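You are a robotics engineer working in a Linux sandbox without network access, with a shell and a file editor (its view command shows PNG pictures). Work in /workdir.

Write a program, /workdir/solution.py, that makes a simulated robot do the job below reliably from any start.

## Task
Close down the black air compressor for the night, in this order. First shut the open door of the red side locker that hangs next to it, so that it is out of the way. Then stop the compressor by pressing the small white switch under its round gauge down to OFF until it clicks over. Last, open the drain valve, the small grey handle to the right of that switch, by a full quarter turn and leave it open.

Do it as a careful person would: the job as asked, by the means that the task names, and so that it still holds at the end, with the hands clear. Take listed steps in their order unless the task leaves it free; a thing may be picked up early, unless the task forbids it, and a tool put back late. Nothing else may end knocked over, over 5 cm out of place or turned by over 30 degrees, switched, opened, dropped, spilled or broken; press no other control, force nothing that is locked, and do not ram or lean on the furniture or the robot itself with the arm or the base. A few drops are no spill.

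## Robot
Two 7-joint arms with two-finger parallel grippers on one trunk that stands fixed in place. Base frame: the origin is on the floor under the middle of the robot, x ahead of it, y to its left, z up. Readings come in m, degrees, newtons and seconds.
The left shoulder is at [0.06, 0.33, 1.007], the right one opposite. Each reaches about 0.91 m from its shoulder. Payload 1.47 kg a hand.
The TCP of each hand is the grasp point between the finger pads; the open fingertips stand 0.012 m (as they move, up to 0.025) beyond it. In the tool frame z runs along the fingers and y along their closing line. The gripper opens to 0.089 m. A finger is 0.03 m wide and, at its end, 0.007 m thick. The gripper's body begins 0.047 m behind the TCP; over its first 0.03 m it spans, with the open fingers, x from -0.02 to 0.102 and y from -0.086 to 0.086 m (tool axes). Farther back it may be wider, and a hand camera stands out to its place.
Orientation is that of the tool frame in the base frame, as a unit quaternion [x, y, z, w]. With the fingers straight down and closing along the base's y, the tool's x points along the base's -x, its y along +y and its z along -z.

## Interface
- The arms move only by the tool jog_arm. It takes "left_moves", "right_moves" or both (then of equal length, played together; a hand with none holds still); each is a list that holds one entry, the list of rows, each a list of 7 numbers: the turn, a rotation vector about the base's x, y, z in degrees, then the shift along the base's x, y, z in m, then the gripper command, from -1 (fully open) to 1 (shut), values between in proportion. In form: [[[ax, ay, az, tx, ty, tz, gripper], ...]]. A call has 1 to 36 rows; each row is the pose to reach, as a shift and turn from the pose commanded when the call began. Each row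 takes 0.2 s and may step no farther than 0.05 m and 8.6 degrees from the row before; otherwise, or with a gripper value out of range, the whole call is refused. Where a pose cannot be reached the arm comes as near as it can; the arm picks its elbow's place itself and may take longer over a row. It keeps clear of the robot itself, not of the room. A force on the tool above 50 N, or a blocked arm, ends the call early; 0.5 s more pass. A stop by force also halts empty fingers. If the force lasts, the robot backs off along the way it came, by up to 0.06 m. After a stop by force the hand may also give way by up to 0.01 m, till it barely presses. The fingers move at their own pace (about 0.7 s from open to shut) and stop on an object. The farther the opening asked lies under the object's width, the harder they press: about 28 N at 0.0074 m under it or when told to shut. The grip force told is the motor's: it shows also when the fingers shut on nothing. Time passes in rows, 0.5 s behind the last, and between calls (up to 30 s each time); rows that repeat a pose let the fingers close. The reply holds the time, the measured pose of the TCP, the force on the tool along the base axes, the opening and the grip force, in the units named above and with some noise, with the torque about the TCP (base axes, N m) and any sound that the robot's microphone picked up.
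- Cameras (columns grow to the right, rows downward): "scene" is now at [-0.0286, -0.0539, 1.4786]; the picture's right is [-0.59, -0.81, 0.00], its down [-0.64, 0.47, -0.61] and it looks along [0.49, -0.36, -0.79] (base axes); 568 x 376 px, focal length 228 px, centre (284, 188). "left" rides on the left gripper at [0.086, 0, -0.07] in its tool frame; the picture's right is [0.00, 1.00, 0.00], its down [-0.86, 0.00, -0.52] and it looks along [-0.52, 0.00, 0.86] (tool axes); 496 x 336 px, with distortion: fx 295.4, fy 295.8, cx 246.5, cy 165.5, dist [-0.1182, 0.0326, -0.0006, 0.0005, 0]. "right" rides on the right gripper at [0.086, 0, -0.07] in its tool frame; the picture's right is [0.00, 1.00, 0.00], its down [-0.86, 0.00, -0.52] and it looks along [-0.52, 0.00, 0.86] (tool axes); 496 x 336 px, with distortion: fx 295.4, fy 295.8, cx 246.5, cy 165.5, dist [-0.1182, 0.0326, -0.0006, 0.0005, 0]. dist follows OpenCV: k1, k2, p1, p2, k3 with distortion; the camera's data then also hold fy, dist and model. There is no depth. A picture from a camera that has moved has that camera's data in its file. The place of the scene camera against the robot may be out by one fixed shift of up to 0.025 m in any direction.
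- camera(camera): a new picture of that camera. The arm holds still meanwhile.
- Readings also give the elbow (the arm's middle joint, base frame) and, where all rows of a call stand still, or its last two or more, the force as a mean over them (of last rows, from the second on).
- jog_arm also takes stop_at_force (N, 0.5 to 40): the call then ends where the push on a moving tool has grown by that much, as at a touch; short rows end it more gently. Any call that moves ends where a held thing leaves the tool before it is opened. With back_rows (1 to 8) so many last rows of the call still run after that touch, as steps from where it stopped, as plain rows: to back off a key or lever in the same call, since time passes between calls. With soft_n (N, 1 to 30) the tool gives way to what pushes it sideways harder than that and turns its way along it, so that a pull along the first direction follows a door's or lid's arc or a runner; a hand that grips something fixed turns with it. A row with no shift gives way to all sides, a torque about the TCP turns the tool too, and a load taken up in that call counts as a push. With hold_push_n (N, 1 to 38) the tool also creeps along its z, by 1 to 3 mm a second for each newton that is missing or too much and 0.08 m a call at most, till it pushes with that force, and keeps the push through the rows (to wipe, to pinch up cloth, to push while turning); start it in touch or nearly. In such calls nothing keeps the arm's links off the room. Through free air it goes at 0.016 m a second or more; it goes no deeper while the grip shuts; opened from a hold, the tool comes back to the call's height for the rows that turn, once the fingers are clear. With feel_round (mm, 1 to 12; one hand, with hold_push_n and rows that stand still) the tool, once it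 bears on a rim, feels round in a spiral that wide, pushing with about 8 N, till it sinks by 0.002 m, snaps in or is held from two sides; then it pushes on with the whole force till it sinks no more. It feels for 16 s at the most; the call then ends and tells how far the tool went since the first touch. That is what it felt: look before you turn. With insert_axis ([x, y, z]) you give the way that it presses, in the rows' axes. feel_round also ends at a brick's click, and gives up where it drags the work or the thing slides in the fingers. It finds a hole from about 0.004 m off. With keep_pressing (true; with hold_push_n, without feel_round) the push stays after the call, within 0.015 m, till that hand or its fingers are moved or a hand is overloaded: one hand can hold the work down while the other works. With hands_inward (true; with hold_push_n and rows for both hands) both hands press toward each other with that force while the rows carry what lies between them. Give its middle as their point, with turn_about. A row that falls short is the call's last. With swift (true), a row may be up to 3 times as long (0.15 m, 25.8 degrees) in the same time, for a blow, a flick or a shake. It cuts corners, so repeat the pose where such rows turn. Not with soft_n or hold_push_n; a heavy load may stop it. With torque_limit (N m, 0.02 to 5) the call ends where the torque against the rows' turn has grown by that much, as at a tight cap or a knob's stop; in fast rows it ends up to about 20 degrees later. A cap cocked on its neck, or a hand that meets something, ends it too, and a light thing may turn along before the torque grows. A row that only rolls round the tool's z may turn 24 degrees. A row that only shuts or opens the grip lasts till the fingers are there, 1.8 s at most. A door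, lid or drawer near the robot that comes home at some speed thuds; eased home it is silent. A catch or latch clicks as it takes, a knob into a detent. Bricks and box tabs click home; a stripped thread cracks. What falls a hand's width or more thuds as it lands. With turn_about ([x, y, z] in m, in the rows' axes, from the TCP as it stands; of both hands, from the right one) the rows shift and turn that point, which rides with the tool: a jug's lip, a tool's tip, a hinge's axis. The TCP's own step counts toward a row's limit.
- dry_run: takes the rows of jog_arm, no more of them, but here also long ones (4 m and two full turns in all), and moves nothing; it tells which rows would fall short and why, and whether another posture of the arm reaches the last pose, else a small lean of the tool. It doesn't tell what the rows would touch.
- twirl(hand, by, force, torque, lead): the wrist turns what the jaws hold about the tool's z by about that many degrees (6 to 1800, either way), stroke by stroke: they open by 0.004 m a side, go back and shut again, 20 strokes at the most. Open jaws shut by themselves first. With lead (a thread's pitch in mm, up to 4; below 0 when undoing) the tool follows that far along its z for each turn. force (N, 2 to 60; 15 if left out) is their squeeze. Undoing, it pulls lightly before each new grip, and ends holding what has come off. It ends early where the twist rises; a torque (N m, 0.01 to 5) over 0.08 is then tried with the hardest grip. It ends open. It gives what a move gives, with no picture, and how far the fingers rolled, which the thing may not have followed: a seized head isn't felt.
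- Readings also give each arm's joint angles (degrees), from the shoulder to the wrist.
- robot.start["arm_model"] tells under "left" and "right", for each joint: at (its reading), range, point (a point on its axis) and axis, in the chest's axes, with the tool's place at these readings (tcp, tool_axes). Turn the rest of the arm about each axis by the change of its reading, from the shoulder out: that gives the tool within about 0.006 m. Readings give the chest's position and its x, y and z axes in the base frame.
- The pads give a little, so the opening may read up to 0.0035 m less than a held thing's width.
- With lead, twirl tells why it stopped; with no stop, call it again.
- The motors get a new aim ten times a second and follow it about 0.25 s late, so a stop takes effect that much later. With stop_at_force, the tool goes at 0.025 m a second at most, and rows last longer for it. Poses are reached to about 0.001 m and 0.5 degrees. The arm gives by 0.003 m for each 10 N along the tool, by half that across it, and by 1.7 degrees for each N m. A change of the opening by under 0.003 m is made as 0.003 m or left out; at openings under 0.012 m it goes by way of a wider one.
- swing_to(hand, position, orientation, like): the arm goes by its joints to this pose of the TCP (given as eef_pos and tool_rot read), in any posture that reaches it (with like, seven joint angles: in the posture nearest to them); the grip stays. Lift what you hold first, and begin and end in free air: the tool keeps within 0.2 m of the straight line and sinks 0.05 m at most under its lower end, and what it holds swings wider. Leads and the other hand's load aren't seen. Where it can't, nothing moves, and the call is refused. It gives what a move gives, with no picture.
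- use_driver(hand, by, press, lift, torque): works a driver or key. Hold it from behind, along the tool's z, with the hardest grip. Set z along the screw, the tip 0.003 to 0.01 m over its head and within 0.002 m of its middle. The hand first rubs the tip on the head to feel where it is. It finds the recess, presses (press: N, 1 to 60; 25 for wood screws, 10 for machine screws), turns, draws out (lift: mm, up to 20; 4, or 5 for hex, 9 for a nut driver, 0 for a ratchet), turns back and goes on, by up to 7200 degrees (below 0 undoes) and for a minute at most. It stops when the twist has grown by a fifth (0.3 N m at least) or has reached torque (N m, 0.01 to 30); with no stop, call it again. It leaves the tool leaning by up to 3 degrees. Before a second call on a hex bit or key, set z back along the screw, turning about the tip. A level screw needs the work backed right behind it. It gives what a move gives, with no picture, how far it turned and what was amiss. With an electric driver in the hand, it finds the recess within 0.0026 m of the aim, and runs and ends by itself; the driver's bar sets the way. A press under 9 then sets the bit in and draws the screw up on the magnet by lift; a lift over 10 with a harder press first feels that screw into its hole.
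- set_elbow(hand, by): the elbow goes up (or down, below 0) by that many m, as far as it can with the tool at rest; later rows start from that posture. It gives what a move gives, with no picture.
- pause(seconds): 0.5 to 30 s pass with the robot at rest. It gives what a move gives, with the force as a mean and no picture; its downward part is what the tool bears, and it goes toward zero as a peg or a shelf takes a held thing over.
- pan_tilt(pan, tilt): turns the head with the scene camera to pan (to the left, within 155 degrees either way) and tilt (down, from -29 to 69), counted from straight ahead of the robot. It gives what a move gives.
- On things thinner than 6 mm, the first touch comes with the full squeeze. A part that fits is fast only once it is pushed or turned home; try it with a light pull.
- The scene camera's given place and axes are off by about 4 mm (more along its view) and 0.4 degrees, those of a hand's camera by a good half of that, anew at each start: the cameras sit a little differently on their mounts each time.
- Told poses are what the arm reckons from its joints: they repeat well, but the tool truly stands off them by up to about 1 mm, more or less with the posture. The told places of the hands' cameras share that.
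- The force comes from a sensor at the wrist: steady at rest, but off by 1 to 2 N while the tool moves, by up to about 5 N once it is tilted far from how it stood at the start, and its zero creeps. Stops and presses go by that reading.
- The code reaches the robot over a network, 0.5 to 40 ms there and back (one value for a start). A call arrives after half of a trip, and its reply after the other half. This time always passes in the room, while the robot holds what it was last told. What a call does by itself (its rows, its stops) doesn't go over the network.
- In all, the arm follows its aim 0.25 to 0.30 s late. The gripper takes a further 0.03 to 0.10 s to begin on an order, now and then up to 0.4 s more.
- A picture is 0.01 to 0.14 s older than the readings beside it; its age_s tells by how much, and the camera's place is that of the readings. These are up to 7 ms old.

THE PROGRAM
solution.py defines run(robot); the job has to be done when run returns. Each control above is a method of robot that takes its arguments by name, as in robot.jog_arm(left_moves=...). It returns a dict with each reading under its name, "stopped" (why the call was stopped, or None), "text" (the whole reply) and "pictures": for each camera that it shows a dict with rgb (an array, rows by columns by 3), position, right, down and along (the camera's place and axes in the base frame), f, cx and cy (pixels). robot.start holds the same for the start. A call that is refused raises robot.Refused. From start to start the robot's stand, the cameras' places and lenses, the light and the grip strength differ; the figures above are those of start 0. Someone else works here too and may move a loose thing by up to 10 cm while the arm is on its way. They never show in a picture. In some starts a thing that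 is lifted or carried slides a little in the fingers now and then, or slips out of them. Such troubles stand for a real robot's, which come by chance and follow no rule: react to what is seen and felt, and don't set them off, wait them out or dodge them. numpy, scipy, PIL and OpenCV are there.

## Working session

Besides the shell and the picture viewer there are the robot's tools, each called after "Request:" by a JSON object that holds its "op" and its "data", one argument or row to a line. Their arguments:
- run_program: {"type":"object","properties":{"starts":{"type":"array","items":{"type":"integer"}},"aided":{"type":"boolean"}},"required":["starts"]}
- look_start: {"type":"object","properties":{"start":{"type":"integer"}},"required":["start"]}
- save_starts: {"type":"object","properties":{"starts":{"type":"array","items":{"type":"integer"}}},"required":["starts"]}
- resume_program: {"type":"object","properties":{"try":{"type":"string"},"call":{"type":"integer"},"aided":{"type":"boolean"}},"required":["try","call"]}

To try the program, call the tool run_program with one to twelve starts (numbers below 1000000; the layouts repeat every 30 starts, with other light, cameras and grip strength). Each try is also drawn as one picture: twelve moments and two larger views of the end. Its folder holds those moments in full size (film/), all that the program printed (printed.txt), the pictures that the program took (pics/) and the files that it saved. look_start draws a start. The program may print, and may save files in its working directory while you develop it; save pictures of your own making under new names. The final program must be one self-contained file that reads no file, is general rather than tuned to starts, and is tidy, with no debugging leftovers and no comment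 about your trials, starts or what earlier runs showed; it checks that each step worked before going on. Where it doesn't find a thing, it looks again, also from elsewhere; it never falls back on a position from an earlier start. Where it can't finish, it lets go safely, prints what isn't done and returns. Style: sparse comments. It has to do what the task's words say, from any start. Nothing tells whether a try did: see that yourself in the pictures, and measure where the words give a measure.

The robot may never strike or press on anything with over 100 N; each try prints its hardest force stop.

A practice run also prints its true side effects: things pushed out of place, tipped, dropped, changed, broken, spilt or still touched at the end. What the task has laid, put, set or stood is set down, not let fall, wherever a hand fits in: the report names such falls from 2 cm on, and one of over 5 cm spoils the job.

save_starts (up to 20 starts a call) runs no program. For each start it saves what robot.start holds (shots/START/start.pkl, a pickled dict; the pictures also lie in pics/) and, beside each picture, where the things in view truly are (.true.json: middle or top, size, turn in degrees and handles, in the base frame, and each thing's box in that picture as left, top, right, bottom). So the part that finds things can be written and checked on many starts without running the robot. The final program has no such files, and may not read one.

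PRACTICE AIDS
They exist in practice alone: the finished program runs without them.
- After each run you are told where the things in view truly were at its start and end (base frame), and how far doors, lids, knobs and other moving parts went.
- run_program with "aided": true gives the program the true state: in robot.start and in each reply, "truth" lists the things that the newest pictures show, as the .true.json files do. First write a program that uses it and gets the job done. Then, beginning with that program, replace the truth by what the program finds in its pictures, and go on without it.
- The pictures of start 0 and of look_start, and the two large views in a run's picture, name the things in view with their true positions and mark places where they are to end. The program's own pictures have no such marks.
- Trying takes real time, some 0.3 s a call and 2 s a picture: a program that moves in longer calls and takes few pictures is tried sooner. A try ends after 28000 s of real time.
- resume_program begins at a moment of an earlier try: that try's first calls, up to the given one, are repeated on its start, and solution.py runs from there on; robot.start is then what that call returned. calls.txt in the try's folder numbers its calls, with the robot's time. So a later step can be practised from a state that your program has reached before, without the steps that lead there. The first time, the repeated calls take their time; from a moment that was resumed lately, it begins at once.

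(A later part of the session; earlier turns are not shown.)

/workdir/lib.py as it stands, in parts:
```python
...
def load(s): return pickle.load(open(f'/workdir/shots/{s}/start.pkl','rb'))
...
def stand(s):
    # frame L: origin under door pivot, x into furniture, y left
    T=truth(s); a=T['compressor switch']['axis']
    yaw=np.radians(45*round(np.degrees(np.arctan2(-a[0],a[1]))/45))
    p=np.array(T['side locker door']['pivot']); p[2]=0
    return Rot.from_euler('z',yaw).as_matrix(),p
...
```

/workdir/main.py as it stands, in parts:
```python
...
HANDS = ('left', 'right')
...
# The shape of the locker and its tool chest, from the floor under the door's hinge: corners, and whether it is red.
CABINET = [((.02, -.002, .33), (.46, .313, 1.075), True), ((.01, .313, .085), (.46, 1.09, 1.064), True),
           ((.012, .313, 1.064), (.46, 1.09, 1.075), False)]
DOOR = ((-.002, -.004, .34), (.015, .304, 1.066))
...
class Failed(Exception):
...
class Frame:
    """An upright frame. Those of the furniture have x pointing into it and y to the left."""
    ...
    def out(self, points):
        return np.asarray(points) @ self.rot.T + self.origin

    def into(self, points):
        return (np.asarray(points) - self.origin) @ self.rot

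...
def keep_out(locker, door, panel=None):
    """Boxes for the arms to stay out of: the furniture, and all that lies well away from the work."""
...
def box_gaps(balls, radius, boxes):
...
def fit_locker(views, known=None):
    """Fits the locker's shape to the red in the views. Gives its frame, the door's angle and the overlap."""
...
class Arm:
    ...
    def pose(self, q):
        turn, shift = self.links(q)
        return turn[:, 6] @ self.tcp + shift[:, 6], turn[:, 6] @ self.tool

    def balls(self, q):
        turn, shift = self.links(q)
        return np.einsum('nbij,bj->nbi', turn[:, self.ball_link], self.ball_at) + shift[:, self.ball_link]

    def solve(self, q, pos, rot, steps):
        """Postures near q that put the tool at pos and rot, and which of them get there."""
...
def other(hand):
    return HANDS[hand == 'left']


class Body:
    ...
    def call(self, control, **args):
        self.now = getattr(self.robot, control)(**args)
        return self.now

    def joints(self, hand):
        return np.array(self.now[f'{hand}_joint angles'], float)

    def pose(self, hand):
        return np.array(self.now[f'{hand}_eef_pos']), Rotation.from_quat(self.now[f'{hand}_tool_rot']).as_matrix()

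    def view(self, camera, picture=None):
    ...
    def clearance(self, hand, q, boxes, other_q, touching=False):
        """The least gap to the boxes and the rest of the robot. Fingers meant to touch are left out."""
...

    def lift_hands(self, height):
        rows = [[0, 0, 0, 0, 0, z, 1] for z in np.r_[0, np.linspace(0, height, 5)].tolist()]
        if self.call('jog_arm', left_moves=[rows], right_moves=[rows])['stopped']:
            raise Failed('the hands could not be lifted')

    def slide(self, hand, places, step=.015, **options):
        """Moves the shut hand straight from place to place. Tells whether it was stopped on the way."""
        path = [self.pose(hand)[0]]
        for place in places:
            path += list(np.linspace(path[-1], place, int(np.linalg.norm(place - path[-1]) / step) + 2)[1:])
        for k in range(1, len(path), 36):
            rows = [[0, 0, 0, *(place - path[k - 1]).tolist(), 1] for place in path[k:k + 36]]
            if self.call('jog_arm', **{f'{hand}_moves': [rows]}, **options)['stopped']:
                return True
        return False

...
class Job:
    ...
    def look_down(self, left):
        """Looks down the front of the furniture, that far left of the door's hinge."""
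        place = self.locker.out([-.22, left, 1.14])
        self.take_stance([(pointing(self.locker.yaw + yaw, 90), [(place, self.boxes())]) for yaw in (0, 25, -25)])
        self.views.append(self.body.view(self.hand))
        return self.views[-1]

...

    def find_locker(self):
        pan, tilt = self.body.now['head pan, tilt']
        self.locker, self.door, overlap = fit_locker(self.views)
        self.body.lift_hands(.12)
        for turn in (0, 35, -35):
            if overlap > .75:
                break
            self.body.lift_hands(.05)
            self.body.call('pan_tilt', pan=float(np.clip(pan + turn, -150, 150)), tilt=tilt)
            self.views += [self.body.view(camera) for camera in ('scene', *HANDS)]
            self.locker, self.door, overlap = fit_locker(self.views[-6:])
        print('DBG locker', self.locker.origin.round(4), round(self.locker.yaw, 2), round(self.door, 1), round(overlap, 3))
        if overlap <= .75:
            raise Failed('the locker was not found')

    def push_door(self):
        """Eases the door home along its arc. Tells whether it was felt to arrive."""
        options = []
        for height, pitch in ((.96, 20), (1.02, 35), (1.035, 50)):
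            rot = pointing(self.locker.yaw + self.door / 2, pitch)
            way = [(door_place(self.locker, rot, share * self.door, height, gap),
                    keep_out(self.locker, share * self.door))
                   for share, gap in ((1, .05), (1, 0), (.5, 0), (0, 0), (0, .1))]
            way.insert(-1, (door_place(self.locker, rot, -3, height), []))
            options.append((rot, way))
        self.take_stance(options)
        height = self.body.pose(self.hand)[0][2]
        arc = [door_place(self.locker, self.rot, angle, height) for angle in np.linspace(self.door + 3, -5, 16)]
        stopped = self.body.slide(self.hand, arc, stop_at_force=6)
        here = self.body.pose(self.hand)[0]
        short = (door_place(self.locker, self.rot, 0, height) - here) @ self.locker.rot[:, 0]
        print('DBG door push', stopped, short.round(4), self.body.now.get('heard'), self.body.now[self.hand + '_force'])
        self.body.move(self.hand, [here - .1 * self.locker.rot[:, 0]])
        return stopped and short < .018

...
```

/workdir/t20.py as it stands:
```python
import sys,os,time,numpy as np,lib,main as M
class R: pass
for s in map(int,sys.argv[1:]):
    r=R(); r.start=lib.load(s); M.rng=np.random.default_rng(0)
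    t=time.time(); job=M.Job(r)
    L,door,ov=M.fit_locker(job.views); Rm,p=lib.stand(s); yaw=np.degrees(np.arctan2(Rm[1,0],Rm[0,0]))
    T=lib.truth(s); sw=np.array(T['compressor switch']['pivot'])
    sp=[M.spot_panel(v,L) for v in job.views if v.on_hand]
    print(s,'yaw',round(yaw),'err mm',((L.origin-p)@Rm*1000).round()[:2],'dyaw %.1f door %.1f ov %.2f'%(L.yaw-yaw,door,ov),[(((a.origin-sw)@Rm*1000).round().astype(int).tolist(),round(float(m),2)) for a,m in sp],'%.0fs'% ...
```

View /workdir/runs/017_start105/film.png

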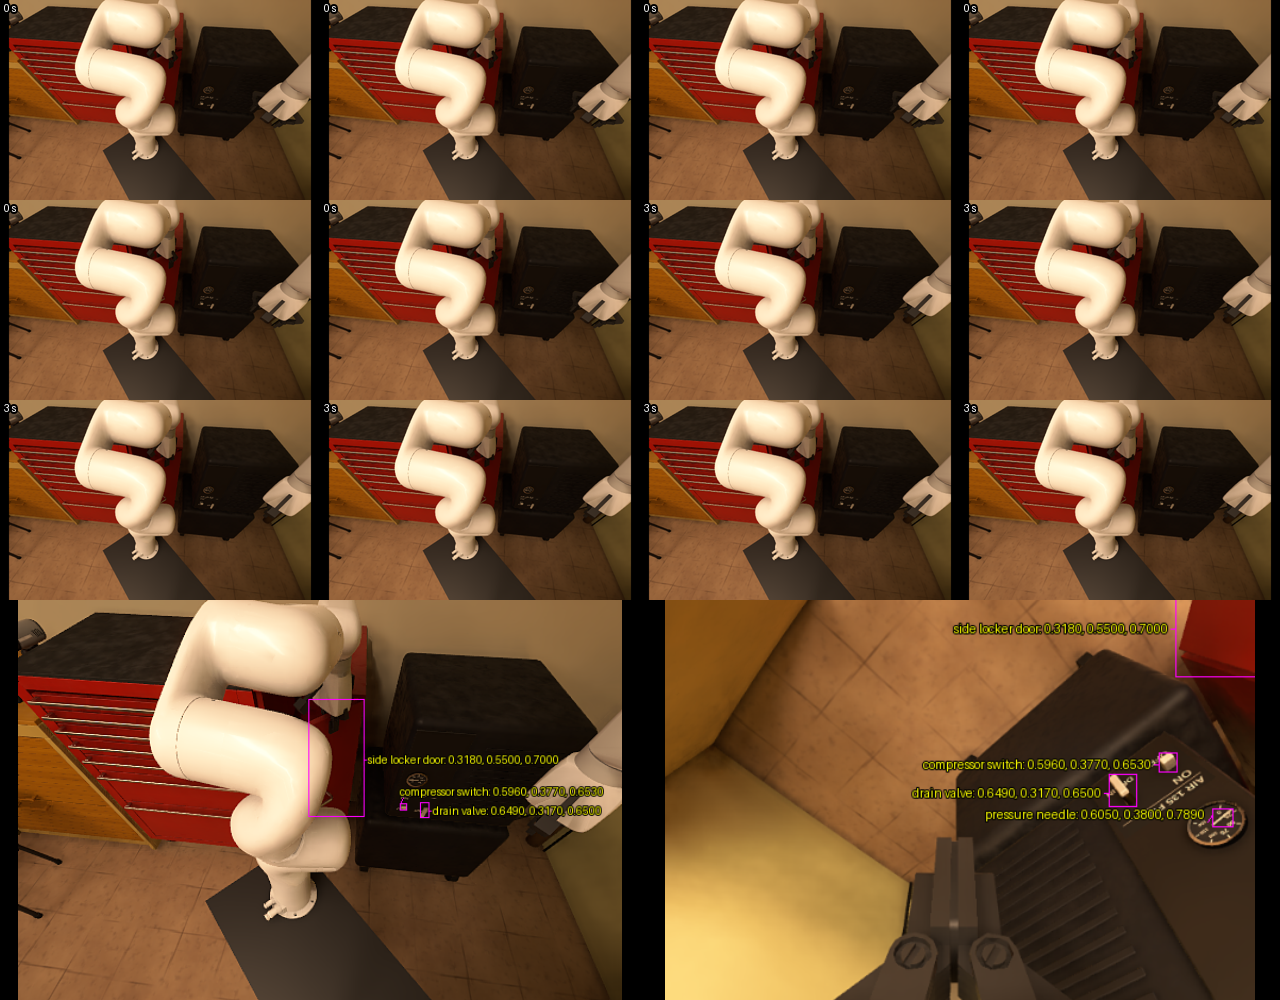

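```bash
cd /workdir && cat > t24.py <<'E'
import sys,os,numpy as np,lib,main as M
np.set_printoptions(suppress=True,linewidth=200)
class R: pass
for n in sorted(map(int,os.listdir('shots'))):
    try: st=lib.load(n)
    except Exception: continue
    r=R(); r.start=st; b=M.Body(r)
    Rm,p=lib.stand(n); L=M.Frame(p,np.degrees(np.arctan2(Rm[1,0],Rm[0,0])))
    bx=M.keep_out(L,40); out=[]
    for h in M.HANDS:
        a=b.arms[h]; q=b.joints(h); pos,rot=b.pose(h)
        g=[]
        for z in (0,.03,.06,.09,.12):
            qq,_=a.solve(q[None],pos+[0,0,z],rot,8); g.append(M.box_gaps(a.balls(qq),a.radius,bx[:4])[0])
        out.append('%s %s L%s gaps %s'%(h[0],q.round().astype(int),L.into(pos).round(2),(np.array(g)*1000).round().astype(int)))
    if abs(L.yaw)>10 or n<12: print(n,round(L.yaw),' | '.join(out))
E
python t24.py
```

```text
0 -45 l [  28   16   19   94   -5   71 -133] L[-0.35  0.24  0.99] gaps [103 106 115 129 144] | r [-58 -50  25 138  18  89 138] L[-0.2  -0.13  1.05] gaps [198 206 217 222 231]
1 0 l [  41   -8  -12  118   -2   70 -151] L[-0.27  0.13  1.01] gaps [ 73  83  99 109 119] | r [  80  -34  -46  121  -24   84 -139] L[-0.3  -0.21  1.06] gaps [316 322 330 341 353]
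2 0 l [  40  -13  -14  117   -3   75 -152] L[-0.33  0.16  1.04] gaps [117 130 139 147 160] | r [  88  -46  -56  121  -36   90 -138] L[-0.33 -0.27  1.05] gaps [369 373 380 388 398]
3 45 l [-82 -15  -6 118  -2  77  93] L[-0.15  0.42  1.06] gaps [ 66  82  93 104 121] | r [  34   12    9   88   -2   81 -137] L[-0.37 -0.36  1.06] gaps [444 449 455 463 473]
4 0 l [  20    1    4  116    0   64 -156] L[-0.22  0.14  0.97] gaps [26 29 40 55 65] | r [ 110  -41  -88  101  -42   83 -152] L[-0.15 -0.33  1.  ] gaps [291 292 295 301 310]
5 0 l [  15    2   13  117    0   62 -152] L[-0.29  0.11  0.96] gaps [ 92  94  97 106 120] | r [  78  -31  -60  130  -28   70 -147] L[-0.31 -0.26  0.97] gaps [348 349 352 355 360]
6 45 l [-80 -15  -8 118  -2  78  93] L[-0.15  0.42  1.06] gaps [ 68  84  94 106 123] | r [  42   18    4   94   -1   67 -134] L[-0.34 -0.32  0.96] gaps [396 396 396 398 402]
7 0 l [  28   -5    2  119    0   66 -150] L[-0.27  0.11  0.99] gaps [ 79  81  92 108 118] | r [  78  -36  -46  125  -25   82 -138] L[-0.31 -0.22  1.04] gaps [324 328 335 344 355]
8 0 l [  40  -12  -13  114   -3   78 -152] L[-0.33  0.15  1.06] gaps [123 136 143 154 169] | r [  82  -30  -49  121  -22   80 -138] L[-0.34 -0.19  1.04] gaps [333 339 347 357 369]
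9 -45 l [  41   17    5   92   -2   72 -134] L[-0.34  0.23  0.99] gaps [ 96  99 109 123 135] | r [-68 -33  40 126  21  81 144] L[-0.12 -0.07  1.04] gaps [100 111 119 126 138]
10 0 l [  53   -9  -24  117   -4   72 -149] L[-0.27  0.13  1.02] gaps [ 74  86 102 111 123] | r [  96  -43  -61  123  -37   83 -132] L[-0.27 -0.22  1.01] gaps [290 294 299 306 316]
11 0 l [  40  -10  -13  120   -2   70 -152] L[-0.32  0.14  1.01] gaps [110 117 130 141 150] | r [  81  -29  -49  122  -22   78 -139] L[-0.34 -0.19  1.04] gaps [331 336 343 353 364]
12 -45 l [  40    5    9   96   -1   79 -130] L[-0.4   0.19  1.06] gaps [176 188 200 208 220] | r [-66 -30  32 124  16  82 141] L[-0.11 -0.11  1.06] gaps [123 128 131 140 154]
15 45 l [-87 -15  -2 121   0  74  92] L[-0.15  0.42  1.04] gaps [ 57  71  87  95 109] | r [  40   17    5   87   -2   76 -134] L[-0.34 -0.33  1.02] gaps [401 403 407 413 421]
18 -45 l [  41    8   11   92   -1   80 -128] L[-0.39  0.17  1.06] gaps [171 183 192 201 213] | r [-72 -22  43 119  16  78 146] L[-0.08 -0.07  1.05] gaps [ 71  77  80  89 106]
30 -45 l [  27   10   14  103   -3   68 -139] L[-0.39  0.28  0.98] gaps [136 138 144 155 170] | r [-66 -24  34 121  13  80 142] L[-0.08 -0.11  1.06] gaps [105 109 113 124 139]
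33 45 l [-86 -15  -2 117  -1  78  92] L[-0.15  0.42  1.06] gaps [ 68  85  94 106 124] | r [  35   14    8   98   -2   68 -136] L[-0.36 -0.35  0.97] gaps [430 430 431 433 438]
36 45 l [-89 -13   0 131   0  62  91] L[-0.15  0.42  0.96] gaps [50 52 54 65 81] | r [  38   14    5   93   -1   73 -136] L[-0.36 -0.34  1.01] gaps [425 427 430 435 442]
39 -45 l [  43   18    3   94   -1   68 -134] L[-0.34  0.23  0.96] gaps [ 91  94  98 109 124] | r [-70 -27  43 122  18  80 145] L[-0.1  -0.06  1.05] gaps [ 81  91  96 105 120]
42 -45 l [  40    1    8  100    0   78 -133] L[-0.42  0.21  1.06] gaps [184 195 209 219 230] | r [-52 -50  30 153  24  74 142] L[-0.21 -0.11  0.96] gaps [183 183 187 194 201]
45 45 l [-88 -15  -1 122   0  73  91] L[-0.15  0.42  1.03] gaps [ 56  69  85  94 107] | r [  40   16    5   88   -1   76 -135] L[-0.35 -0.33  1.02] gaps [405 407 411 417 425]
48 -45 l [  28   16   17   99   -5   66 -134] L[-0.36  0.25  0.96] gaps [108 109 112 121 135] | r [-61 -34  32 127  18  83 144] L[-0.14 -0.08  1.06] gaps [127 138 143 152 165]
60 -45 l [  47   17   -2   83    1   80 -135] L[-0.34  0.23  1.04] gaps [105 119 132 141 154] | r [-55 -44  28 139  19  81 143] L[-0.18 -0.1   1.03] gaps [161 169 178 188 194]
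63 45 l [-84 -13  -4 130  -1  63  92] L[-0.15  0.42  0.97] gaps [50 52 55 68 84] | r [  37   14    7   95   -2   71 -136] L[-0.36 -0.35  0.99] gaps [428 428 431 435 441]
66 45 l [-87 -15  -2 118   0  78  92] L[-0.15  0.42  1.06] gaps [ 69  85  94 106 124] | r [  42   18    5   81   -2   81 -133] L[-0.34 -0.32  1.05] gaps [391 395 401 409 419]
69 -45 l [  27   13   16  101   -4   66 -136] L[-0.37  0.26  0.97] gaps [120 121 124 134 147] | r [-63 -22  32 131  12  69 142] L[-0.08 -0.12  0.99] gaps [ 93 100 110 118 121]
72 -45 l [  38   19   10   90   -3   71 -132] L[-0.34  0.22  0.98] gaps [ 89  93 101 116 126] | r [-73 -26  42 134  19  66 139] L[-0.09 -0.11  0.97] gaps [ 89  91 100 110 115]
78 -45 l [  36   15    8   90   -2   76 -135] L[-0.35  0.24  1.02] gaps [107 117 131 145 155] | r [-64 -20  29 119  10  79 142] L[-0.06 -0.13  1.06] gaps [109 119 123 133 148]
93 45 l [-87 -15  -2 126   0  69  92] L[-0.15  0.42  1.01] gaps [52 58 72 88 96] | r [  43   20    5   88   -2   72 -132] L[-0.33 -0.31  0.98] gaps [379 379 380 384 390]
96 45 l [-87 -14  -2 129   0  64  92] L[-0.15  0.42  0.98] gaps [50 51 58 73 89] | r [  21   19   19   93   -6   70 -139] L[-0.35 -0.4   0.97] gaps [460 460 461 463 468]
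105 45 l [-52 -20  14 126   5  74 139] L[-0.07  0.09  1.03] gaps [-26 -24   1  31  61] | r [  39   14    5   90   -1   75 -136] L[-0.36 -0.34  1.02] gaps [420 422 426 432 440]
123 45 l [-90 -15   1 123   0  72  91] L[-0.15  0.42  1.02] gaps [ 54  65  81  92 103] | r [  39   16    6   93   -2   71 -135] L[-0.35 -0.33  0.99] gaps [410 410 412 416 422]
126 45 l [-53 -30  26 134  13  74 146] L[-0.13  0.01  1.02] gaps [32 48 67 79 92] | r [  40   17    5   95   -2   68 -135] L[-0.35 -0.33  0.97] gaps [408 408 409 412 417]
135 45 l [-82 -15  -6 118  -2  78  93] L[-0.15  0.42  1.06] gaps [ 68  84  94 106 123] | r [  40   17    6   85   -2   78 -134] L[-0.34 -0.32  1.03] gaps [399 402 407 413 422]
153 45 l [-87 -15  -2 117   0  78  92] L[-0.15  0.42  1.06] gaps [ 68  84  94 106 123] | r [  42   19    5   81   -2   80 -133] L[-0.34 -0.31  1.04] gaps [389 392 398 405 415]
156 45 l [-90 -14   1 129   0  64  91] L[-0.15  0.42  0.98] gaps [50 52 58 73 89] | r [  27   20   15   80   -5   80 -138] L[-0.34 -0.39  1.04] gaps [438 441 446 453 461]
165 45 l [-86 -15  -2 125  -1  70  92] L[-0.15  0.42  1.01] gaps [52 58 73 89 97] | r [  29   10   11  101   -2   70 -139] L[-0.38 -0.37  0.99] gaps [461 461 463 467 472]
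183 45 l [-86 -15  -2 117   0  78  92] L[-0.15  0.42  1.06] gaps [ 68  84  94 106 124] | r [  35   14    8  101   -2   65 -137] L[-0.37 -0.35  0.96] gaps [436 436 437 439 442]
```

View /workdir/shots/105/pics/000_left.png

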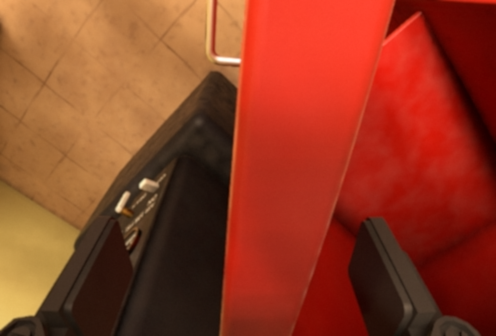

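Request:
{"op": "save_starts", "data": {
  "starts": [186,195,213,216,225,243,246,255,273,276,285,303,306,315,333,336,345,363,366,375]
}}

```text
shots/186: start.pkl, pics/000_scene.true.json, pics/000_right.true.json, pics/000_left.true.json
shots/195: start.pkl, pics/000_scene.true.json, pics/000_right.true.json, pics/000_left.true.json
shots/213: start.pkl, pics/000_scene.true.json, pics/000_right.true.json, pics/000_left.true.json
shots/216: start.pkl, pics/000_scene.true.json, pics/000_right.true.json, pics/000_left.true.json
shots/225: start.pkl, pics/000_scene.true.json, pics/000_right.true.json, pics/000_left.true.json
shots/243: start.pkl, pics/000_scene.true.json, pics/000_right.true.json, pics/000_left.true.json
shots/246: start.pkl, pics/000_scene.true.json, pics/000_right.true.json, pics/000_left.true.json
shots/255: start.pkl, pics/000_scene.true.json, pics/000_right.true.json, pics/000_left.true.json
shots/273: start.pkl, pics/000_scene.true.json, pics/000_right.true.json, pics/000_left.true.json
shots/276: start.pkl, pics/000_scene.true.json, pics/000_right.true.json, pics/000_left.true.json
shots/285: start.pkl, pics/000_scene.true.json, pics/000_right.true.json, pics/000_left.true.json
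shots/303: start.pkl, pics/000_scene.true.json, pics/000_right.true.json, pics/000_left.true.json
shots/306: start.pkl, pics/000_scene.true.json, pics/000_right.true.json, pics/000_left.true.json
shots/315: start.pkl, pics/000_scene.true.json, pics/000_right.true.json, pics/000_left.true.json
shots/333: start.pkl, pics/000_scene.true.json, pics/000_right.true.json, pics/000_left.true.json
shots/336: start.pkl, pics/000_scene.true.json, pics/000_right.true.json, pics/000_left.true.json
shots/345: start.pkl, pics/000_scene.true.json, pics/000_right.true.json, pics/000_left.true.json
shots/363: start.pkl, pics/000_scene.true.json, pics/000_right.true.json, pics/000_left.true.json
shots/366: start.pkl, pics/000_scene.true.json, pics/000_right.true.json, pics/000_left.true.json
shots/375: start.pkl, pics/000_scene.true.json, pics/000_right.true.json, pics/000_left.true.json
```

Request:
{"op": "save_starts", "data": {
  "starts": [90,99,102,108,120,129,132,138,150,159,162,168,180,189,192,198,210,219,222,228]
}}

```text
shots/90: start.pkl, pics/000_scene.true.json, pics/000_right.true.json, pics/000_left.true.json
shots/99: start.pkl, pics/000_scene.true.json, pics/000_right.true.json, pics/000_left.true.json
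shots/102: start.pkl, pics/000_scene.true.json, pics/000_right.true.json, pics/000_left.true.json
shots/108: start.pkl, pics/000_scene.true.json, pics/000_right.true.json, pics/000_left.true.json
shots/120: start.pkl, pics/000_scene.true.json, pics/000_right.true.json, pics/000_left.true.json
shots/129: start.pkl, pics/000_scene.true.json, pics/000_right.true.json, pics/000_left.true.json
shots/132: start.pkl, pics/000_scene.true.json, pics/000_right.true.json, pics/000_left.true.json
shots/138: start.pkl, pics/000_scene.true.json, pics/000_right.true.json, pics/000_left.true.json
shots/150: start.pkl, pics/000_scene.true.json, pics/000_right.true.json, pics/000_left.true.json
shots/159: start.pkl, pics/000_scene.true.json, pics/000_right.true.json, pics/000_left.true.json
shots/162: start.pkl, pics/000_scene.true.json, pics/000_right.true.json, pics/000_left.true.json
shots/168: start.pkl, pics/000_scene.true.json, pics/000_right.true.json, pics/000_left.true.json
shots/180: start.pkl, pics/000_scene.true.json, pics/000_right.true.json, pics/000_left.true.json
shots/189: start.pkl, pics/000_scene.true.json, pics/000_right.true.json, pics/000_left.true.json
shots/192: start.pkl, pics/000_scene.true.json, pics/000_right.true.json, pics/000_left.true.json
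shots/198: start.pkl, pics/000_scene.true.json, pics/000_right.true.json, pics/000_left.true.json
shots/210: start.pkl, pics/000_scene.true.json, pics/000_right.true.json, pics/000_left.true.json
shots/219: start.pkl, pics/000_scene.true.json, pics/000_right.true.json, pics/000_left.true.json
shots/222: start.pkl, pics/000_scene.true.json, pics/000_right.true.json, pics/000_left.true.json
shots/228: start.pkl, pics/000_scene.true.json, pics/000_right.true.json, pics/000_left.true.json
```

Request:
{"op": "save_starts", "data": {
  "starts": [61,64,67,70,73,76,79,82,85,88,91,94,97,100,103,106,109,112,115,118]
}}

```text
shots/61: start.pkl, pics/000_scene.true.json, pics/000_right.true.json, pics/000_left.true.json
shots/64: start.pkl, pics/000_scene.true.json, pics/000_right.true.json, pics/000_left.true.json
shots/67: start.pkl, pics/000_scene.true.json, pics/000_right.true.json, pics/000_left.true.json
shots/70: start.pkl, pics/000_scene.true.json, pics/000_right.true.json, pics/000_left.true.json
shots/73: start.pkl, pics/000_scene.true.json, pics/000_right.true.json, pics/000_left.true.json
shots/76: start.pkl, pics/000_scene.true.json, pics/000_right.true.json, pics/000_left.true.json
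shots/79: start.pkl, pics/000_scene.true.json, pics/000_right.true.json, pics/000_left.true.json
shots/82: start.pkl, pics/000_scene.true.json, pics/000_right.true.json, pics/000_left.true.json
shots/85: start.pkl, pics/000_scene.true.json, pics/000_right.true.json, pics/000_left.true.json
shots/88: start.pkl, pics/000_scene.true.json, pics/000_right.true.json, pics/000_left.true.json
shots/91: start.pkl, pics/000_scene.true.json, pics/000_right.true.json, pics/000_left.true.json
shots/94: start.pkl, pics/000_scene.true.json, pics/000_right.true.json, pics/000_left.true.json
shots/97: start.pkl, pics/000_scene.true.json, pics/000_right.true.json, pics/000_left.true.json
shots/100: start.pkl, pics/000_scene.true.json, pics/000_right.true.json, pics/000_left.true.json
shots/103: start.pkl, pics/000_scene.true.json, pics/000_right.true.json, pics/000_left.true.json
shots/106: start.pkl, pics/000_scene.true.json, pics/000_right.true.json, pics/000_left.true.json
shots/109: start.pkl, pics/000_scene.true.json, pics/000_right.true.json, pics/000_left.true.json
shots/112: start.pkl, pics/000_scene.true.json, pics/000_right.true.json, pics/000_left.true.json
shots/115: start.pkl, pics/000_scene.true.json, pics/000_right.true.json, pics/000_left.true.json
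shots/118: start.pkl, pics/000_scene.true.json, pics/000_right.true.json, pics/000_left.true.json
```

```bash
cd /workdir && cat > t25.py <<'E'
import sys,os,numpy as np,lib,main as M
np.set_printoptions(suppress=True,linewidth=200)
class R: pass
rows=[]
for n in sorted(map(int,os.listdir('shots'))):
    try: st=lib.load(n); Rm,p=lib.stand(n)
    except Exception as e: print('skip',n,repr(e)); continue
    r=R(); r.start=st; b=M.Body(r)
    L=M.Frame(p,np.degrees(np.arctan2(Rm[1,0],Rm[0,0])))
    bx=M.keep_out(L,40)
    for h in M.HANDS:
        a=b.arms[h]; q=b.joints(h); pos,rot=b.pose(h)
        g=[]
        for z in (0,.03,.06,.09,.12):
            qq,_=a.solve(q[None],pos+[0,0,z],rot,8); g.append(M.box_gaps(a.balls(qq),a.radius,bx[:4])[0])
        allg=b.clearance(h,qq,bx,b.joints(M.other(h)))[0]
        rows.append((min(g),n,round(L.yaw),h,q.round().astype(int),L.into(pos).round(2),(np.array(g)*1000).round().astype(int),round(allg*1000),Rotation_:=np.degrees(np.arctan2(rot[1,1],rot[0,1])).round(),rot[2,2].round(2)))
rows.sort(key=lambda r:r[0])
for r in rows[:14]: print(*r[1:])
print(len(rows)//2,'starts; TCP z range',min(r[5][2] for r in rows),max(r[5][2] for r in rows))
print('least full clearance after lift'); rows.sort(key=lambda r:r[7])
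for r in rows[:8]: print(*r[1:])
E
python t25.py
export OMP_NUM_THREADS=1 OPENBLAS_NUM_THREADS=1
(python t20.py 186 195 213 216 225 243 246 255 273 276 285 303 306 315 333 336 345 363 366 375 61 64 67 70 73 76 79 82 85 88 > o1.txt &
python t20.py 90 99 102 108 120 129 132 138 150 159 162 168 180 189 192 198 210 219 222 228 91 94 97 100 103 106 109 112 115 118 > o2.txt; wait); cat o1.txt o2.txt | cut -c1-130
```

```text
105 45 left [-52 -20  14 126   5  74 139] [-0.07  0.09  1.03] [-26 -24   1  31  61] 61 90.0 -1.0
84 0 left [   6   10   15  106   -3   65 -158] [-0.22  0.16  0.97] [11 14 26 41 50] 50 90.0 -1.0
91 0 left [  18   -3    3  120    0   63 -159] [-0.24  0.17  0.97] [17 19 31 46 55] 55 90.0 -1.0
55 0 left [  -2    9   29  108   -5   65 -151] [-0.19  0.11  0.97] [18 21 31 47 57] 57 90.0 -1.0
79 0 left [  -3    9   30  108   -5   64 -151] [-0.19  0.11  0.96] [19 21 30 46 57] 57 90.0 -1.0
103 0 left [  17   -1    6  116    0   65 -157] [-0.22  0.15  0.98] [20 23 38 53 60] 60 90.0 -1.0
19 0 left [  13    5   12  112   -1   63 -154] [-0.21  0.12  0.96] [22 25 32 48 60] 60 90.0 -1.0
225 45 left [-35 -15  13 122   4  73 157] [-0.08 -0.03  1.03] [26 43 59 66 81] 79 90.0 -1.0
4 0 left [  20    1    4  116    0   64 -156] [-0.22  0.14  0.97] [26 29 40 55 65] 65 90.0 -1.0
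21 0 left [  35   -5  -12  124   -1   62 -156] [-0.25  0.16  0.96] [31 33 40 56 69] 69 90.0 -1.0
22 0 left [ 117  -30  -87  117  -32   68 -137] [-0.26  0.18  0.95] [31 34 39 52 66] 66 90.0 -1.0
35 0 left [ 117  -29  -87  116  -31   69 -137] [-0.26  0.18  0.96] [31 35 40 54 67] 67 90.0 -1.0
54 0 left [ 114  -26  -85  116  -28   69 -140] [-0.26  0.18  0.97] [31 37 46 59 68] 68 90.0 -1.0
52 0 left [ 109  -19  -83  116  -21   68 -146] [-0.26  0.19  0.98] [32 38 50 62 68] 68 90.0 -1.0
139 starts; TCP z range 0.95 1.06
least full clearance after lift
219 -45 right [-54 -21  19 139   8  61 140] [-0.09 -0.17  0.95] [127 127 131 140 149] -2 90.0 -1.0
72 -45 right [-73 -26  42 134  19  66 139] [-0.09 -0.11  0.97] [ 89  91 100 110 115] 16 90.0 -1.0
79 0 right [ -62   35   82  102  -36   76 -152] [-0.14 -0.3   0.97] [254 254 256 260 268] 33 90.0 -1.0
192 -45 right [-73 -18  46 126  14  68 146] [-0.06 -0.08  0.99] [51 60 70 74 77] 36 90.0 -1.0
26 0 right [ 114  -43  -92  105  -44   78 -146] [-0.19 -0.3   0.96] [286 286 286 289 294] 36 90.0 -1.0
162 -45 right [-62 -34  37 140  21  70 143] [-0.14 -0.09  0.98] [109 112 120 129 139] 37 90.0 -1.0
198 -45 right [-62 -33  37 139  21  70 143] [-0.14 -0.08  0.98] [105 109 117 127 136] 38 90.0 -1.0
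85 0 right [ 113  -37  -87  102  -37   82 -147] [-0.16 -0.28  1.01] [247 249 255 263 274] 39 90.0 -1.0
186 yaw 45 err mm [-1. -3.] dyaw 0.8 door 39.7 ov 0.87 [([4, 0, 0], 0.77), ([102, 120, 0], 0.05)] 2s
195 yaw 45 err mm [-4. -4.] dyaw 0.4 door 39.3 ov 0.84 [([-6, 1, 0], 0.72), ([128, 117, 0], 0.06)] 1s
213 yaw 45 err mm [ 2. -7.] dyaw 0.6 door 39.8 ov 0.83 [([-4, 2, 0], 0.75), ([80, 145, 0], 0.06)] 1s
216 yaw 45 err mm [3. 1.] dyaw 0.8 door 39.8 ov 0.84 [([2, 8, 0], 0.77), ([77, 146, 0], 0.06)] 1s
225 yaw 45 err mm [23. -2.] dyaw 1.1 door 51.0 ov 0.92 [([2, 2, 1], 0.73), ([3, -3, 0], 0.68)] 1s
243 yaw 45 err mm [1. 0.] dyaw 0.2 door 40.1 ov 0.86 [([-1, -5, -1], 0.72), ([85, 116, 0], 0.09)] 1s
246 yaw 45 err mm [ 4. -1.] dyaw 0.5 door 39.9 ov 0.89 [([3, 1, 0], 0.74), ([74, 160, 0], 0.06)] 1s
255 yaw 45 err mm [ 4. -4.] dyaw 1.1 door 39.9 ov 0.86 [([-4, -2, 2], 0.76), ([75, 143, 0], 0.1)] 1s
273 yaw 45 err mm [-5.  3.] dyaw 0.8 door 39.0 ov 0.87 [([-1, 5, 1], 0.73), ([81, 153, 0], 0.07)] 1s
276 yaw 45 err mm [ 6. -2.] dyaw 1.6 door 40.0 ov 0.87 [([4, 8, 1], 0.72), ([124, 41, 0], 0.06)] 1s
285 yaw 45 err mm [-0. -4.] dyaw 0.5 door 39.7 ov 0.83 [([-5, 0, 1], 0.76), ([102, 76, 0], 0.04)] 1s
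303 yaw 45 err mm [-0. -4.] dyaw 0.3 door 39.7 ov 0.85 [([-5, 0, 0], 0.72), ([67, 153, 0], 0.07)] 1s
306 yaw 45 err mm [-1. -0.] dyaw 0.9 door 39.5 ov 0.84 [([-3, 4, 0], 0.7), ([92, 110, 0], 0.07)] 1s
315 yaw 45 err mm [ 3. -7.] dyaw 0.3 door 39.9 ov 0.84 [([-8, 1, 0], 0.76), ([113, 46, 0], 0.04)] 1s
333 yaw 45 err mm [-6.  5.] dyaw 0.8 door 39.0 ov 0.85 [([3, 9, 0], 0.74), ([85, 119, 0], 0.07)] 1s
336 yaw 45 err mm [2. 3.] dyaw 0.6 door 40.4 ov 0.87 [([5, 3, -1], 0.75), ([103, 126, 0], 0.07)] 1s
345 yaw 45 err mm [ 5. -2.] dyaw 0.4 door 40.0 ov 0.87 [([0, -1, 0], 0.73), ([82, 166, 0], 0.06)] 1s
363 yaw 45 err mm [3. 4.] dyaw -0.3 door 40.2 ov 0.92 [([4, 5, 0], 0.74), ([5, -2, -2], 0.73)] 1s
366 yaw 45 err mm [ 6. -2.] dyaw 0.8 door 40.7 ov 0.87 [([-2, 1, 0], 0.75), ([101, 129, 0], 0.06)] 1s
375 yaw 45 err mm [3. 5.] dyaw 0.8 door 40.1 ov 0.84 [([-2, 6, 0], 0.74), ([59, 184, 0], 0.05)] 1s
61 yaw 0 err mm [3. 1.] dyaw 0.0 door 39.8 ov 0.94 [([0, 1, 1], 0.75), ([7, -5, -3], 0.65)] 1s
64 yaw 0 err mm [-4.  1.] dyaw 0.2 door 40.5 ov 0.92 [([-3, 0, -1], 0.73), ([2, -1, -2], 0.62)] 1s
67 yaw 0 err mm [ 0. -1.] dyaw -0.1 door 40.0 ov 0.88 [([0, -3, -1], 0.86), ([-3, 0, 0], 0.62)] 1s
70 yaw 0 err mm [0. 2.] dyaw 0.1 door 40.0 ov 0.92 [([1, 3, 0], 0.74), ([0, 0, 0], 0.64)] 1s
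73 yaw 0 err mm [-3. -0.] dyaw 0.1 door 40.1 ov 0.92 [([-3, -2, 0], 0.71), ([-5, 1, 0], 0.62)] 1s
76 yaw 0 err mm [ 2. -1.] dyaw -0.0 door 40.3 ov 0.92 [([5, 2, -2], 0.79), ([9, -11, -2], 0.68)] 1s
79 yaw 0 err mm [-5. -1.] dyaw 0.1 door 38.9 ov 0.93 [([5, 4, -1], 0.8), ([-3, -25, 0], 0.53)] 1s
82 yaw 0 err mm [-4. -2.] dyaw -0.4 door 39.8 ov 0.94 [([2, 2, 0], 0.68), ([-6, 1, 0], 0.61)] 1s
85 yaw 0 err mm [-1. -2.] dyaw -0.0 door 39.2 ov 0.91 [([5, -1, -1], 0.84), ([4, -9, -2], 0.61)] 1s
88 yaw 0 err mm [-3.  1.] dyaw 0.1 door 39.5 ov 0.92 [([-1, -2, -1], 0.8), ([2, -2, -1], 0.63)] 1s
90 yaw -45 err mm [3. 2.] dyaw -0.1 door 40.0 ov 0.93 [([2, -4, -1], 0.55), ([-84, 166, 0], 0.16)] 1s
99 yaw -45 err mm [4. 5.] dyaw 0.3 door 40.4 ov 0.93 [([0, 0, -1], 0.87), ([-87, 159, 0], 0.24)] 1s
102 yaw -45 err mm [-2. -1.] dyaw 0.1 door 39.1 ov 0.92 [([1, -2, -1], 0.75), ([-93, 152, 0], 0.24)] 1s
108 yaw -45 err mm [-5.  1.] dyaw 0.3 door 39.8 ov 0.92 [([-6, -1, -1], 0.82), ([-102, 160, 0], 0.17)] 1s
120 yaw -45 err mm [4. 4.] dyaw -0.2 door 40.2 ov 0.90 [([3, 1, -1], 0.81), ([-89, -398, 0], -0.0)] 1s
129 yaw -45 err mm [-1. -1.] dyaw 0.2 door 39.6 ov 0.94 [([3, 0, -2], 0.84), ([-80, 155, 0], 0.17)] 1s
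132 yaw -45 err mm [-1. -1.] dyaw 0.0 door 39.8 ov 0.93 [([-1, -4, 2], 0.84), ([-92, -403, 0], -0.0)] 1s
138 yaw -45 err mm [-2.  0.] dyaw -0.2 door 40.2 ov 0.93 [([3, 1, -2], 0.8), ([-95, -402, 0], -0.0)] 1s
150 yaw -45 err mm [-4. -2.] dyaw 0.4 door 38.3 ov 0.93 [([5, -1, 0], 0.86), ([-84, 161, 1], 0.21)] 1s
159 yaw -45 err mm [4. 6.] dyaw -0.0 door 39.9 ov 0.94 [([5, 1, 0], 0.87), ([-87, -397, 0], -0.0)] 1s
162 yaw -45 err mm [-0. -3.] dyaw 0.3 door 38.4 ov 0.93 [([4, 2, -2], 0.84), ([-85, 165, 0], 0.17)] 1s
168 yaw -45 err mm [ 0. -1.] dyaw 0.1 door 39.8 ov 0.89 [([-1, -1, -1], 0.78), ([-89, -404, 0], -0.0)] 1s
180 yaw -45 err mm [2. 0.] dyaw -0.1 door 39.8 ov 0.93 [([2, 0, -1], 0.82), ([-83, 147, 0], 0.28)] 1s
189 yaw -45 err mm [-0.  0.] dyaw 0.1 door 39.0 ov 0.93 [([3, 1, 0], 0.6), ([-90, -402, 0], -0.0)] 1s
192 yaw -45 err mm [-2.  2.] dyaw 0.2 door 38.7 ov 0.93 [([2, -5, 1], 0.71), ([-90, -401, 0], -0.0)] 1s
198 yaw -45 err mm [1. 4.] dyaw 0.1 door 38.6 ov 0.94 [([3, 1, -1], 0.85), ([-89, -398, 0], -0.0)] 1s
210 yaw -45 err mm [ 1. -3.] dyaw 0.3 door 39.8 ov 0.94 [([5, -4, -2], 0.79), ([-90, 169, 0], 0.11)] 1s
219 yaw -45 err mm [3. 2.] dyaw -0.3 door 40.2 ov 0.93 [([1, 1, -1], 0.87), ([-90, -400, 0], -0.0)] 1s
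222 yaw -45 err mm [0. 5.] dyaw 0.2 door 39.5 ov 0.91 [([2, 2, -1], 0.79), ([-96, 161, 0], 0.23)] 1s
228 yaw -45 err mm [0. 3.] dyaw -0.0 door 39.6 ov 0.94 [([3, -2, -1], 0.72), ([-81, 161, 1], 0.22)] 1s
91 yaw 0 err mm [-1. -1.] dyaw 0.1 door 38.0 ov 0.93 [([5, -2, -1], 0.81), ([-4, 2, 1], 0.47)] 1s
94 yaw 0 err mm [-0. -1.] dyaw 0.1 door 39.0 ov 0.93 [([4, 0, -1], 0.82), ([-1, -1, -2], 0.63)] 1s
97 yaw 0 err mm [-1.  1.] dyaw -0.1 door 39.4 ov 0.93 [([6, 0, -2], 0.8), ([1, -9, 1], 0.63)] 1s
100 yaw 0 err mm [-0. -1.] dyaw -0.1 door 40.0 ov 0.91 [([4, -2, -2], 0.82), ([7, -4, -1], 0.61)] 1s
103 yaw 0 err mm [-5. -2.] dyaw 0.1 door 38.9 ov 0.93 [([5, 0, -1], 0.82), ([-5, 1, 1], 0.54)] 1s
106 yaw 0 err mm [-3.  2.] dyaw 0.2 door 39.1 ov 0.91 [([-1, 0, -1], 0.86), ([-5, 1, 1], 0.61)] 1s
109 yaw 0 err mm [-0. -1.] dyaw -0.0 door 39.2 ov 0.93 [([-1, 2, 0], 0.74), ([-4, -1, 1], 0.65)] 1s
112 yaw 0 err mm [ 1. -0.] dyaw -0.1 door 39.8 ov 0.93 [([5, 1, -3], 0.71), ([0, 2, 1], 0.69)] 1s
115 yaw 0 err mm [ 0. -1.] dyaw -0.1 door 40.6 ov 0.90 [([-1, -1, -1], 0.83), ([3, -4, -1], 0.64)] 1s
118 yaw 0 err mm [-1.  1.] dyaw -0.1 door 39.5 ov 0.91 [([-1, 0, -1], 0.81), ([-3, -8, 0], 0.51)] 1s
```

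```bash
cd /workdir && python - <<'E'
import cv2,numpy as np
rows=[]
for n in (225,126):
    ims=[cv2.imread(f'shots/{n}/pics/000_{c}.png') for c in ('scene','left','right')]
    rows.append(np.hstack([cv2.copyMakeBorder(i,0,376-i.shape[0],0,0,0) for i in ims]))
cv2.imwrite('m225.png',np.vstack(rows))
E
```

```text
(no output)
```

View /workdir/m225.png

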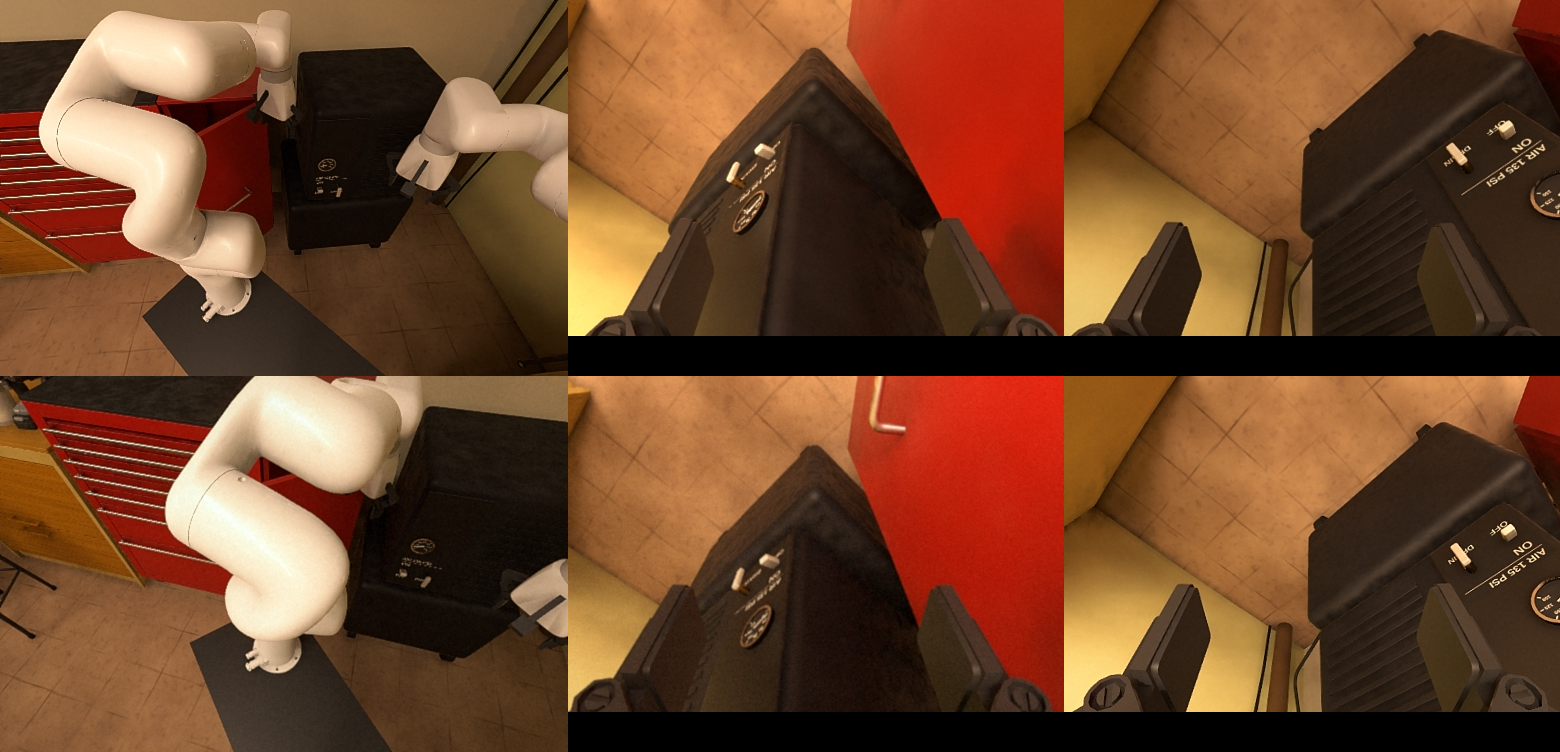

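```bash
cd /workdir && python - <<'E'
s=open('main.py').read()
old=s[s.index("    def lift_hands(self, height):"):s.index("    def slide(self, hand, places")]
new='''    def raise_hands(self, height):
        """Takes the hands straight up and shuts them only there, since an edge may lie between the open fingers."""
        moves = {}
        for hand in HANDS:
            rise = np.linspace(0, max(height - self.pose(hand)[0][2], 0), 11)[1:].tolist()
            rows = [[0, 0, 0, 0, 0, z, -1] for z in rise + rise[-1:]]
            moves[f'{hand}_moves'] = [rows + [[0, 0, 0, 0, 0, rise[-1], 1]]]
        if self.call('jog_arm', **moves)['stopped']:
            raise Failed(f'the hands could not be raised: {self.now["stopped"]}')

'''
s=s.replace(old,new)
old=s[s.index("    def find_locker(self):"):s.index("    def push_door(self):")]
new='''    def see_locker(self):
        """Measures the locker's place and its door's angle in the newest views. Tells whether it was made out."""
        locker, door, overlap = fit_locker(self.views[-6:])
        print('DBG locker', locker.origin.round(4), round(locker.yaw, 2), round(door, 1), round(overlap, 3))
        if overlap > .75:
            self.locker, self.door = locker, door
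        return overlap > .75

    def find_locker(self):
        """Finds the locker, then measures it anew from above, where no arm hides the door."""
        self.body.raise_hands(CABINET_TOP + .09)
        pan, tilt = self.body.now['head pan, tilt']
        turns = [0, 35, -35]
        while not self.see_locker():
            if not turns:
                raise Failed('the locker was not found')
            self.body.call('pan_tilt', pan=float(np.clip(pan + turns.pop(0), -150, 150)), tilt=tilt)
            self.views += [self.body.view(camera) for camera in ('scene', *HANDS)]
        for left in (.08, -.05):
            self.look_down(left)
            if self.see_locker():
                return
        raise Failed('the door could not be made out')

'''
s=s.replace(old,new)
s=s.replace('''CABINET = [((.02, -.002, .33), (.46, .313, 1.075), True), ((.01, .313, .085), (.46, 1.09, 1.064), True),
           ((.012, .313, 1.064), (.46, 1.09, 1.075), False)]''','''CABINET_TOP = 1.075
CABINET = [((.02, -.002, .33), (.46, .313, CABINET_TOP), True), ((.01, .313, .085), (.46, 1.09, 1.064), True),
           ((.012, .313, 1.064), (.46, 1.09, CABINET_TOP), False)]''')
s=s.replace("place = self.locker.out([-.22, left, 1.14])","place = self.locker.out([-.22, left, CABINET_TOP + .065])")
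open('main.py','w').write(s)
E
grep -n "head pan" -r runs/017_start16/printed.txt | head -2
export OMP_NUM_THREADS=1 OPENBLAS_NUM_THREADS=1
(timeout 570 python t21.py 1 1 $(ls shots | sort -n | awk 'NR%2==0' | grep -vx 75) > o1.txt 2>&1 &
timeout 570 python t21.py 1 1 $(ls shots | sort -n | awk 'NR%2==1'| grep -vx 75) > o2.txt 2>&1; wait); cat o1.txt o2.txt | grep -c OK;  cat o1.txt o2.txt | grep -v OK | cut -c1-220; grep -E "^(105|225|126|219|84|0|1|2|3) " o1.txt o2.txt | cut -c1-220
```

```text
139
o1.txt:1 0 0 OK 67 J2min -33.0 2s |  left [ 44  8 -14  79  2  93 -124]  left [ 69 -2 -19 140 -89 64 -45]  left [ 58  9 -30  79  4  93 -126]  right [ 51  39 -18 133 -120  52 -12]
o1.txt:3 45 0 OK 88 J2min -61.0 2s |  left [  0 -48 -14 125 -11 102 -147]  left [ 11 -48 -4 153 136 -68 87]  left [  2 -48 -15 125 -11 102 -147]  left [ 20 38 16 130 -99 72 -15]
o1.txt:84 0 0 OK 65 J2min -24.0 2s |  left [ -15  28  64  66 -25 100 -139]  left [ -51  36  95 140 -118  82 -54]  left [ -19  49  99  63 -55 114 -126]  right [ 30  41  0 123 -120  58 -24]
o1.txt:105 45 0 OK 94 J2min -61.0 2s |  left [ -0 -48 -14 125 -11 102 -146]  left [ 9 -47  0 153 138 -69 91]  left [ -4 -48 -13 125  -9 102 -148]  left [ 19 40 18 127 -96 74 -17]
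o2.txt:0 -45 0 OK 68 J2min -49.0 2s |  right [ -42 -23  40 105  14  93 -139]  right [-24 -30 54 155 -92 32 -41]  right [-78 47 127 102 -38 107 -89]  right [-32 51 41 145 -94 103 -11]
o2.txt:2 0 0 OK 67 J2min -45.0 2s |  left [ 37  20 -15  64  5  97 -131]  left [ 32  3  6 135 -100  54 -45]  left [ -14  32  68  62 -30 103 -137]  right [ 29  40  1 125 -122  58 -23]
o2.txt:126 45 0 OK 89 J2min -61.0 2s |  left [ -19 -45  -6 125  -4 100 -135]  left [ 9 -48 -4 153 136 -66 85]  left [  2 -48 -16 124 -12 102 -148]  left [  2  44  35 131 -105  85 -17]
o2.txt:219 -45 0 OK 70 J2min -24.0 2s |  right [ -18 -17  23 104  6  91 -131]  right [ 14 -18 20 155 -98 49 -43]  right [ 23 -15 -10 104  -3  91 -122]  right [ 24 39 -8 144 -76 66 -15]
o2.txt:225 45 0 OK 88 J2min -64.0 2s |  left [ -19 -45  -6 125  -5 100 -135]  left [-39 -64 24 161 159 -39 55]  left [ -25 -45  -4 125  -3 100 -138]  left [ -1  44  37 132 -106  86 -17]
```

```bash
cd /workdir && cp main.py solution.py
```

```text
(no output)
```

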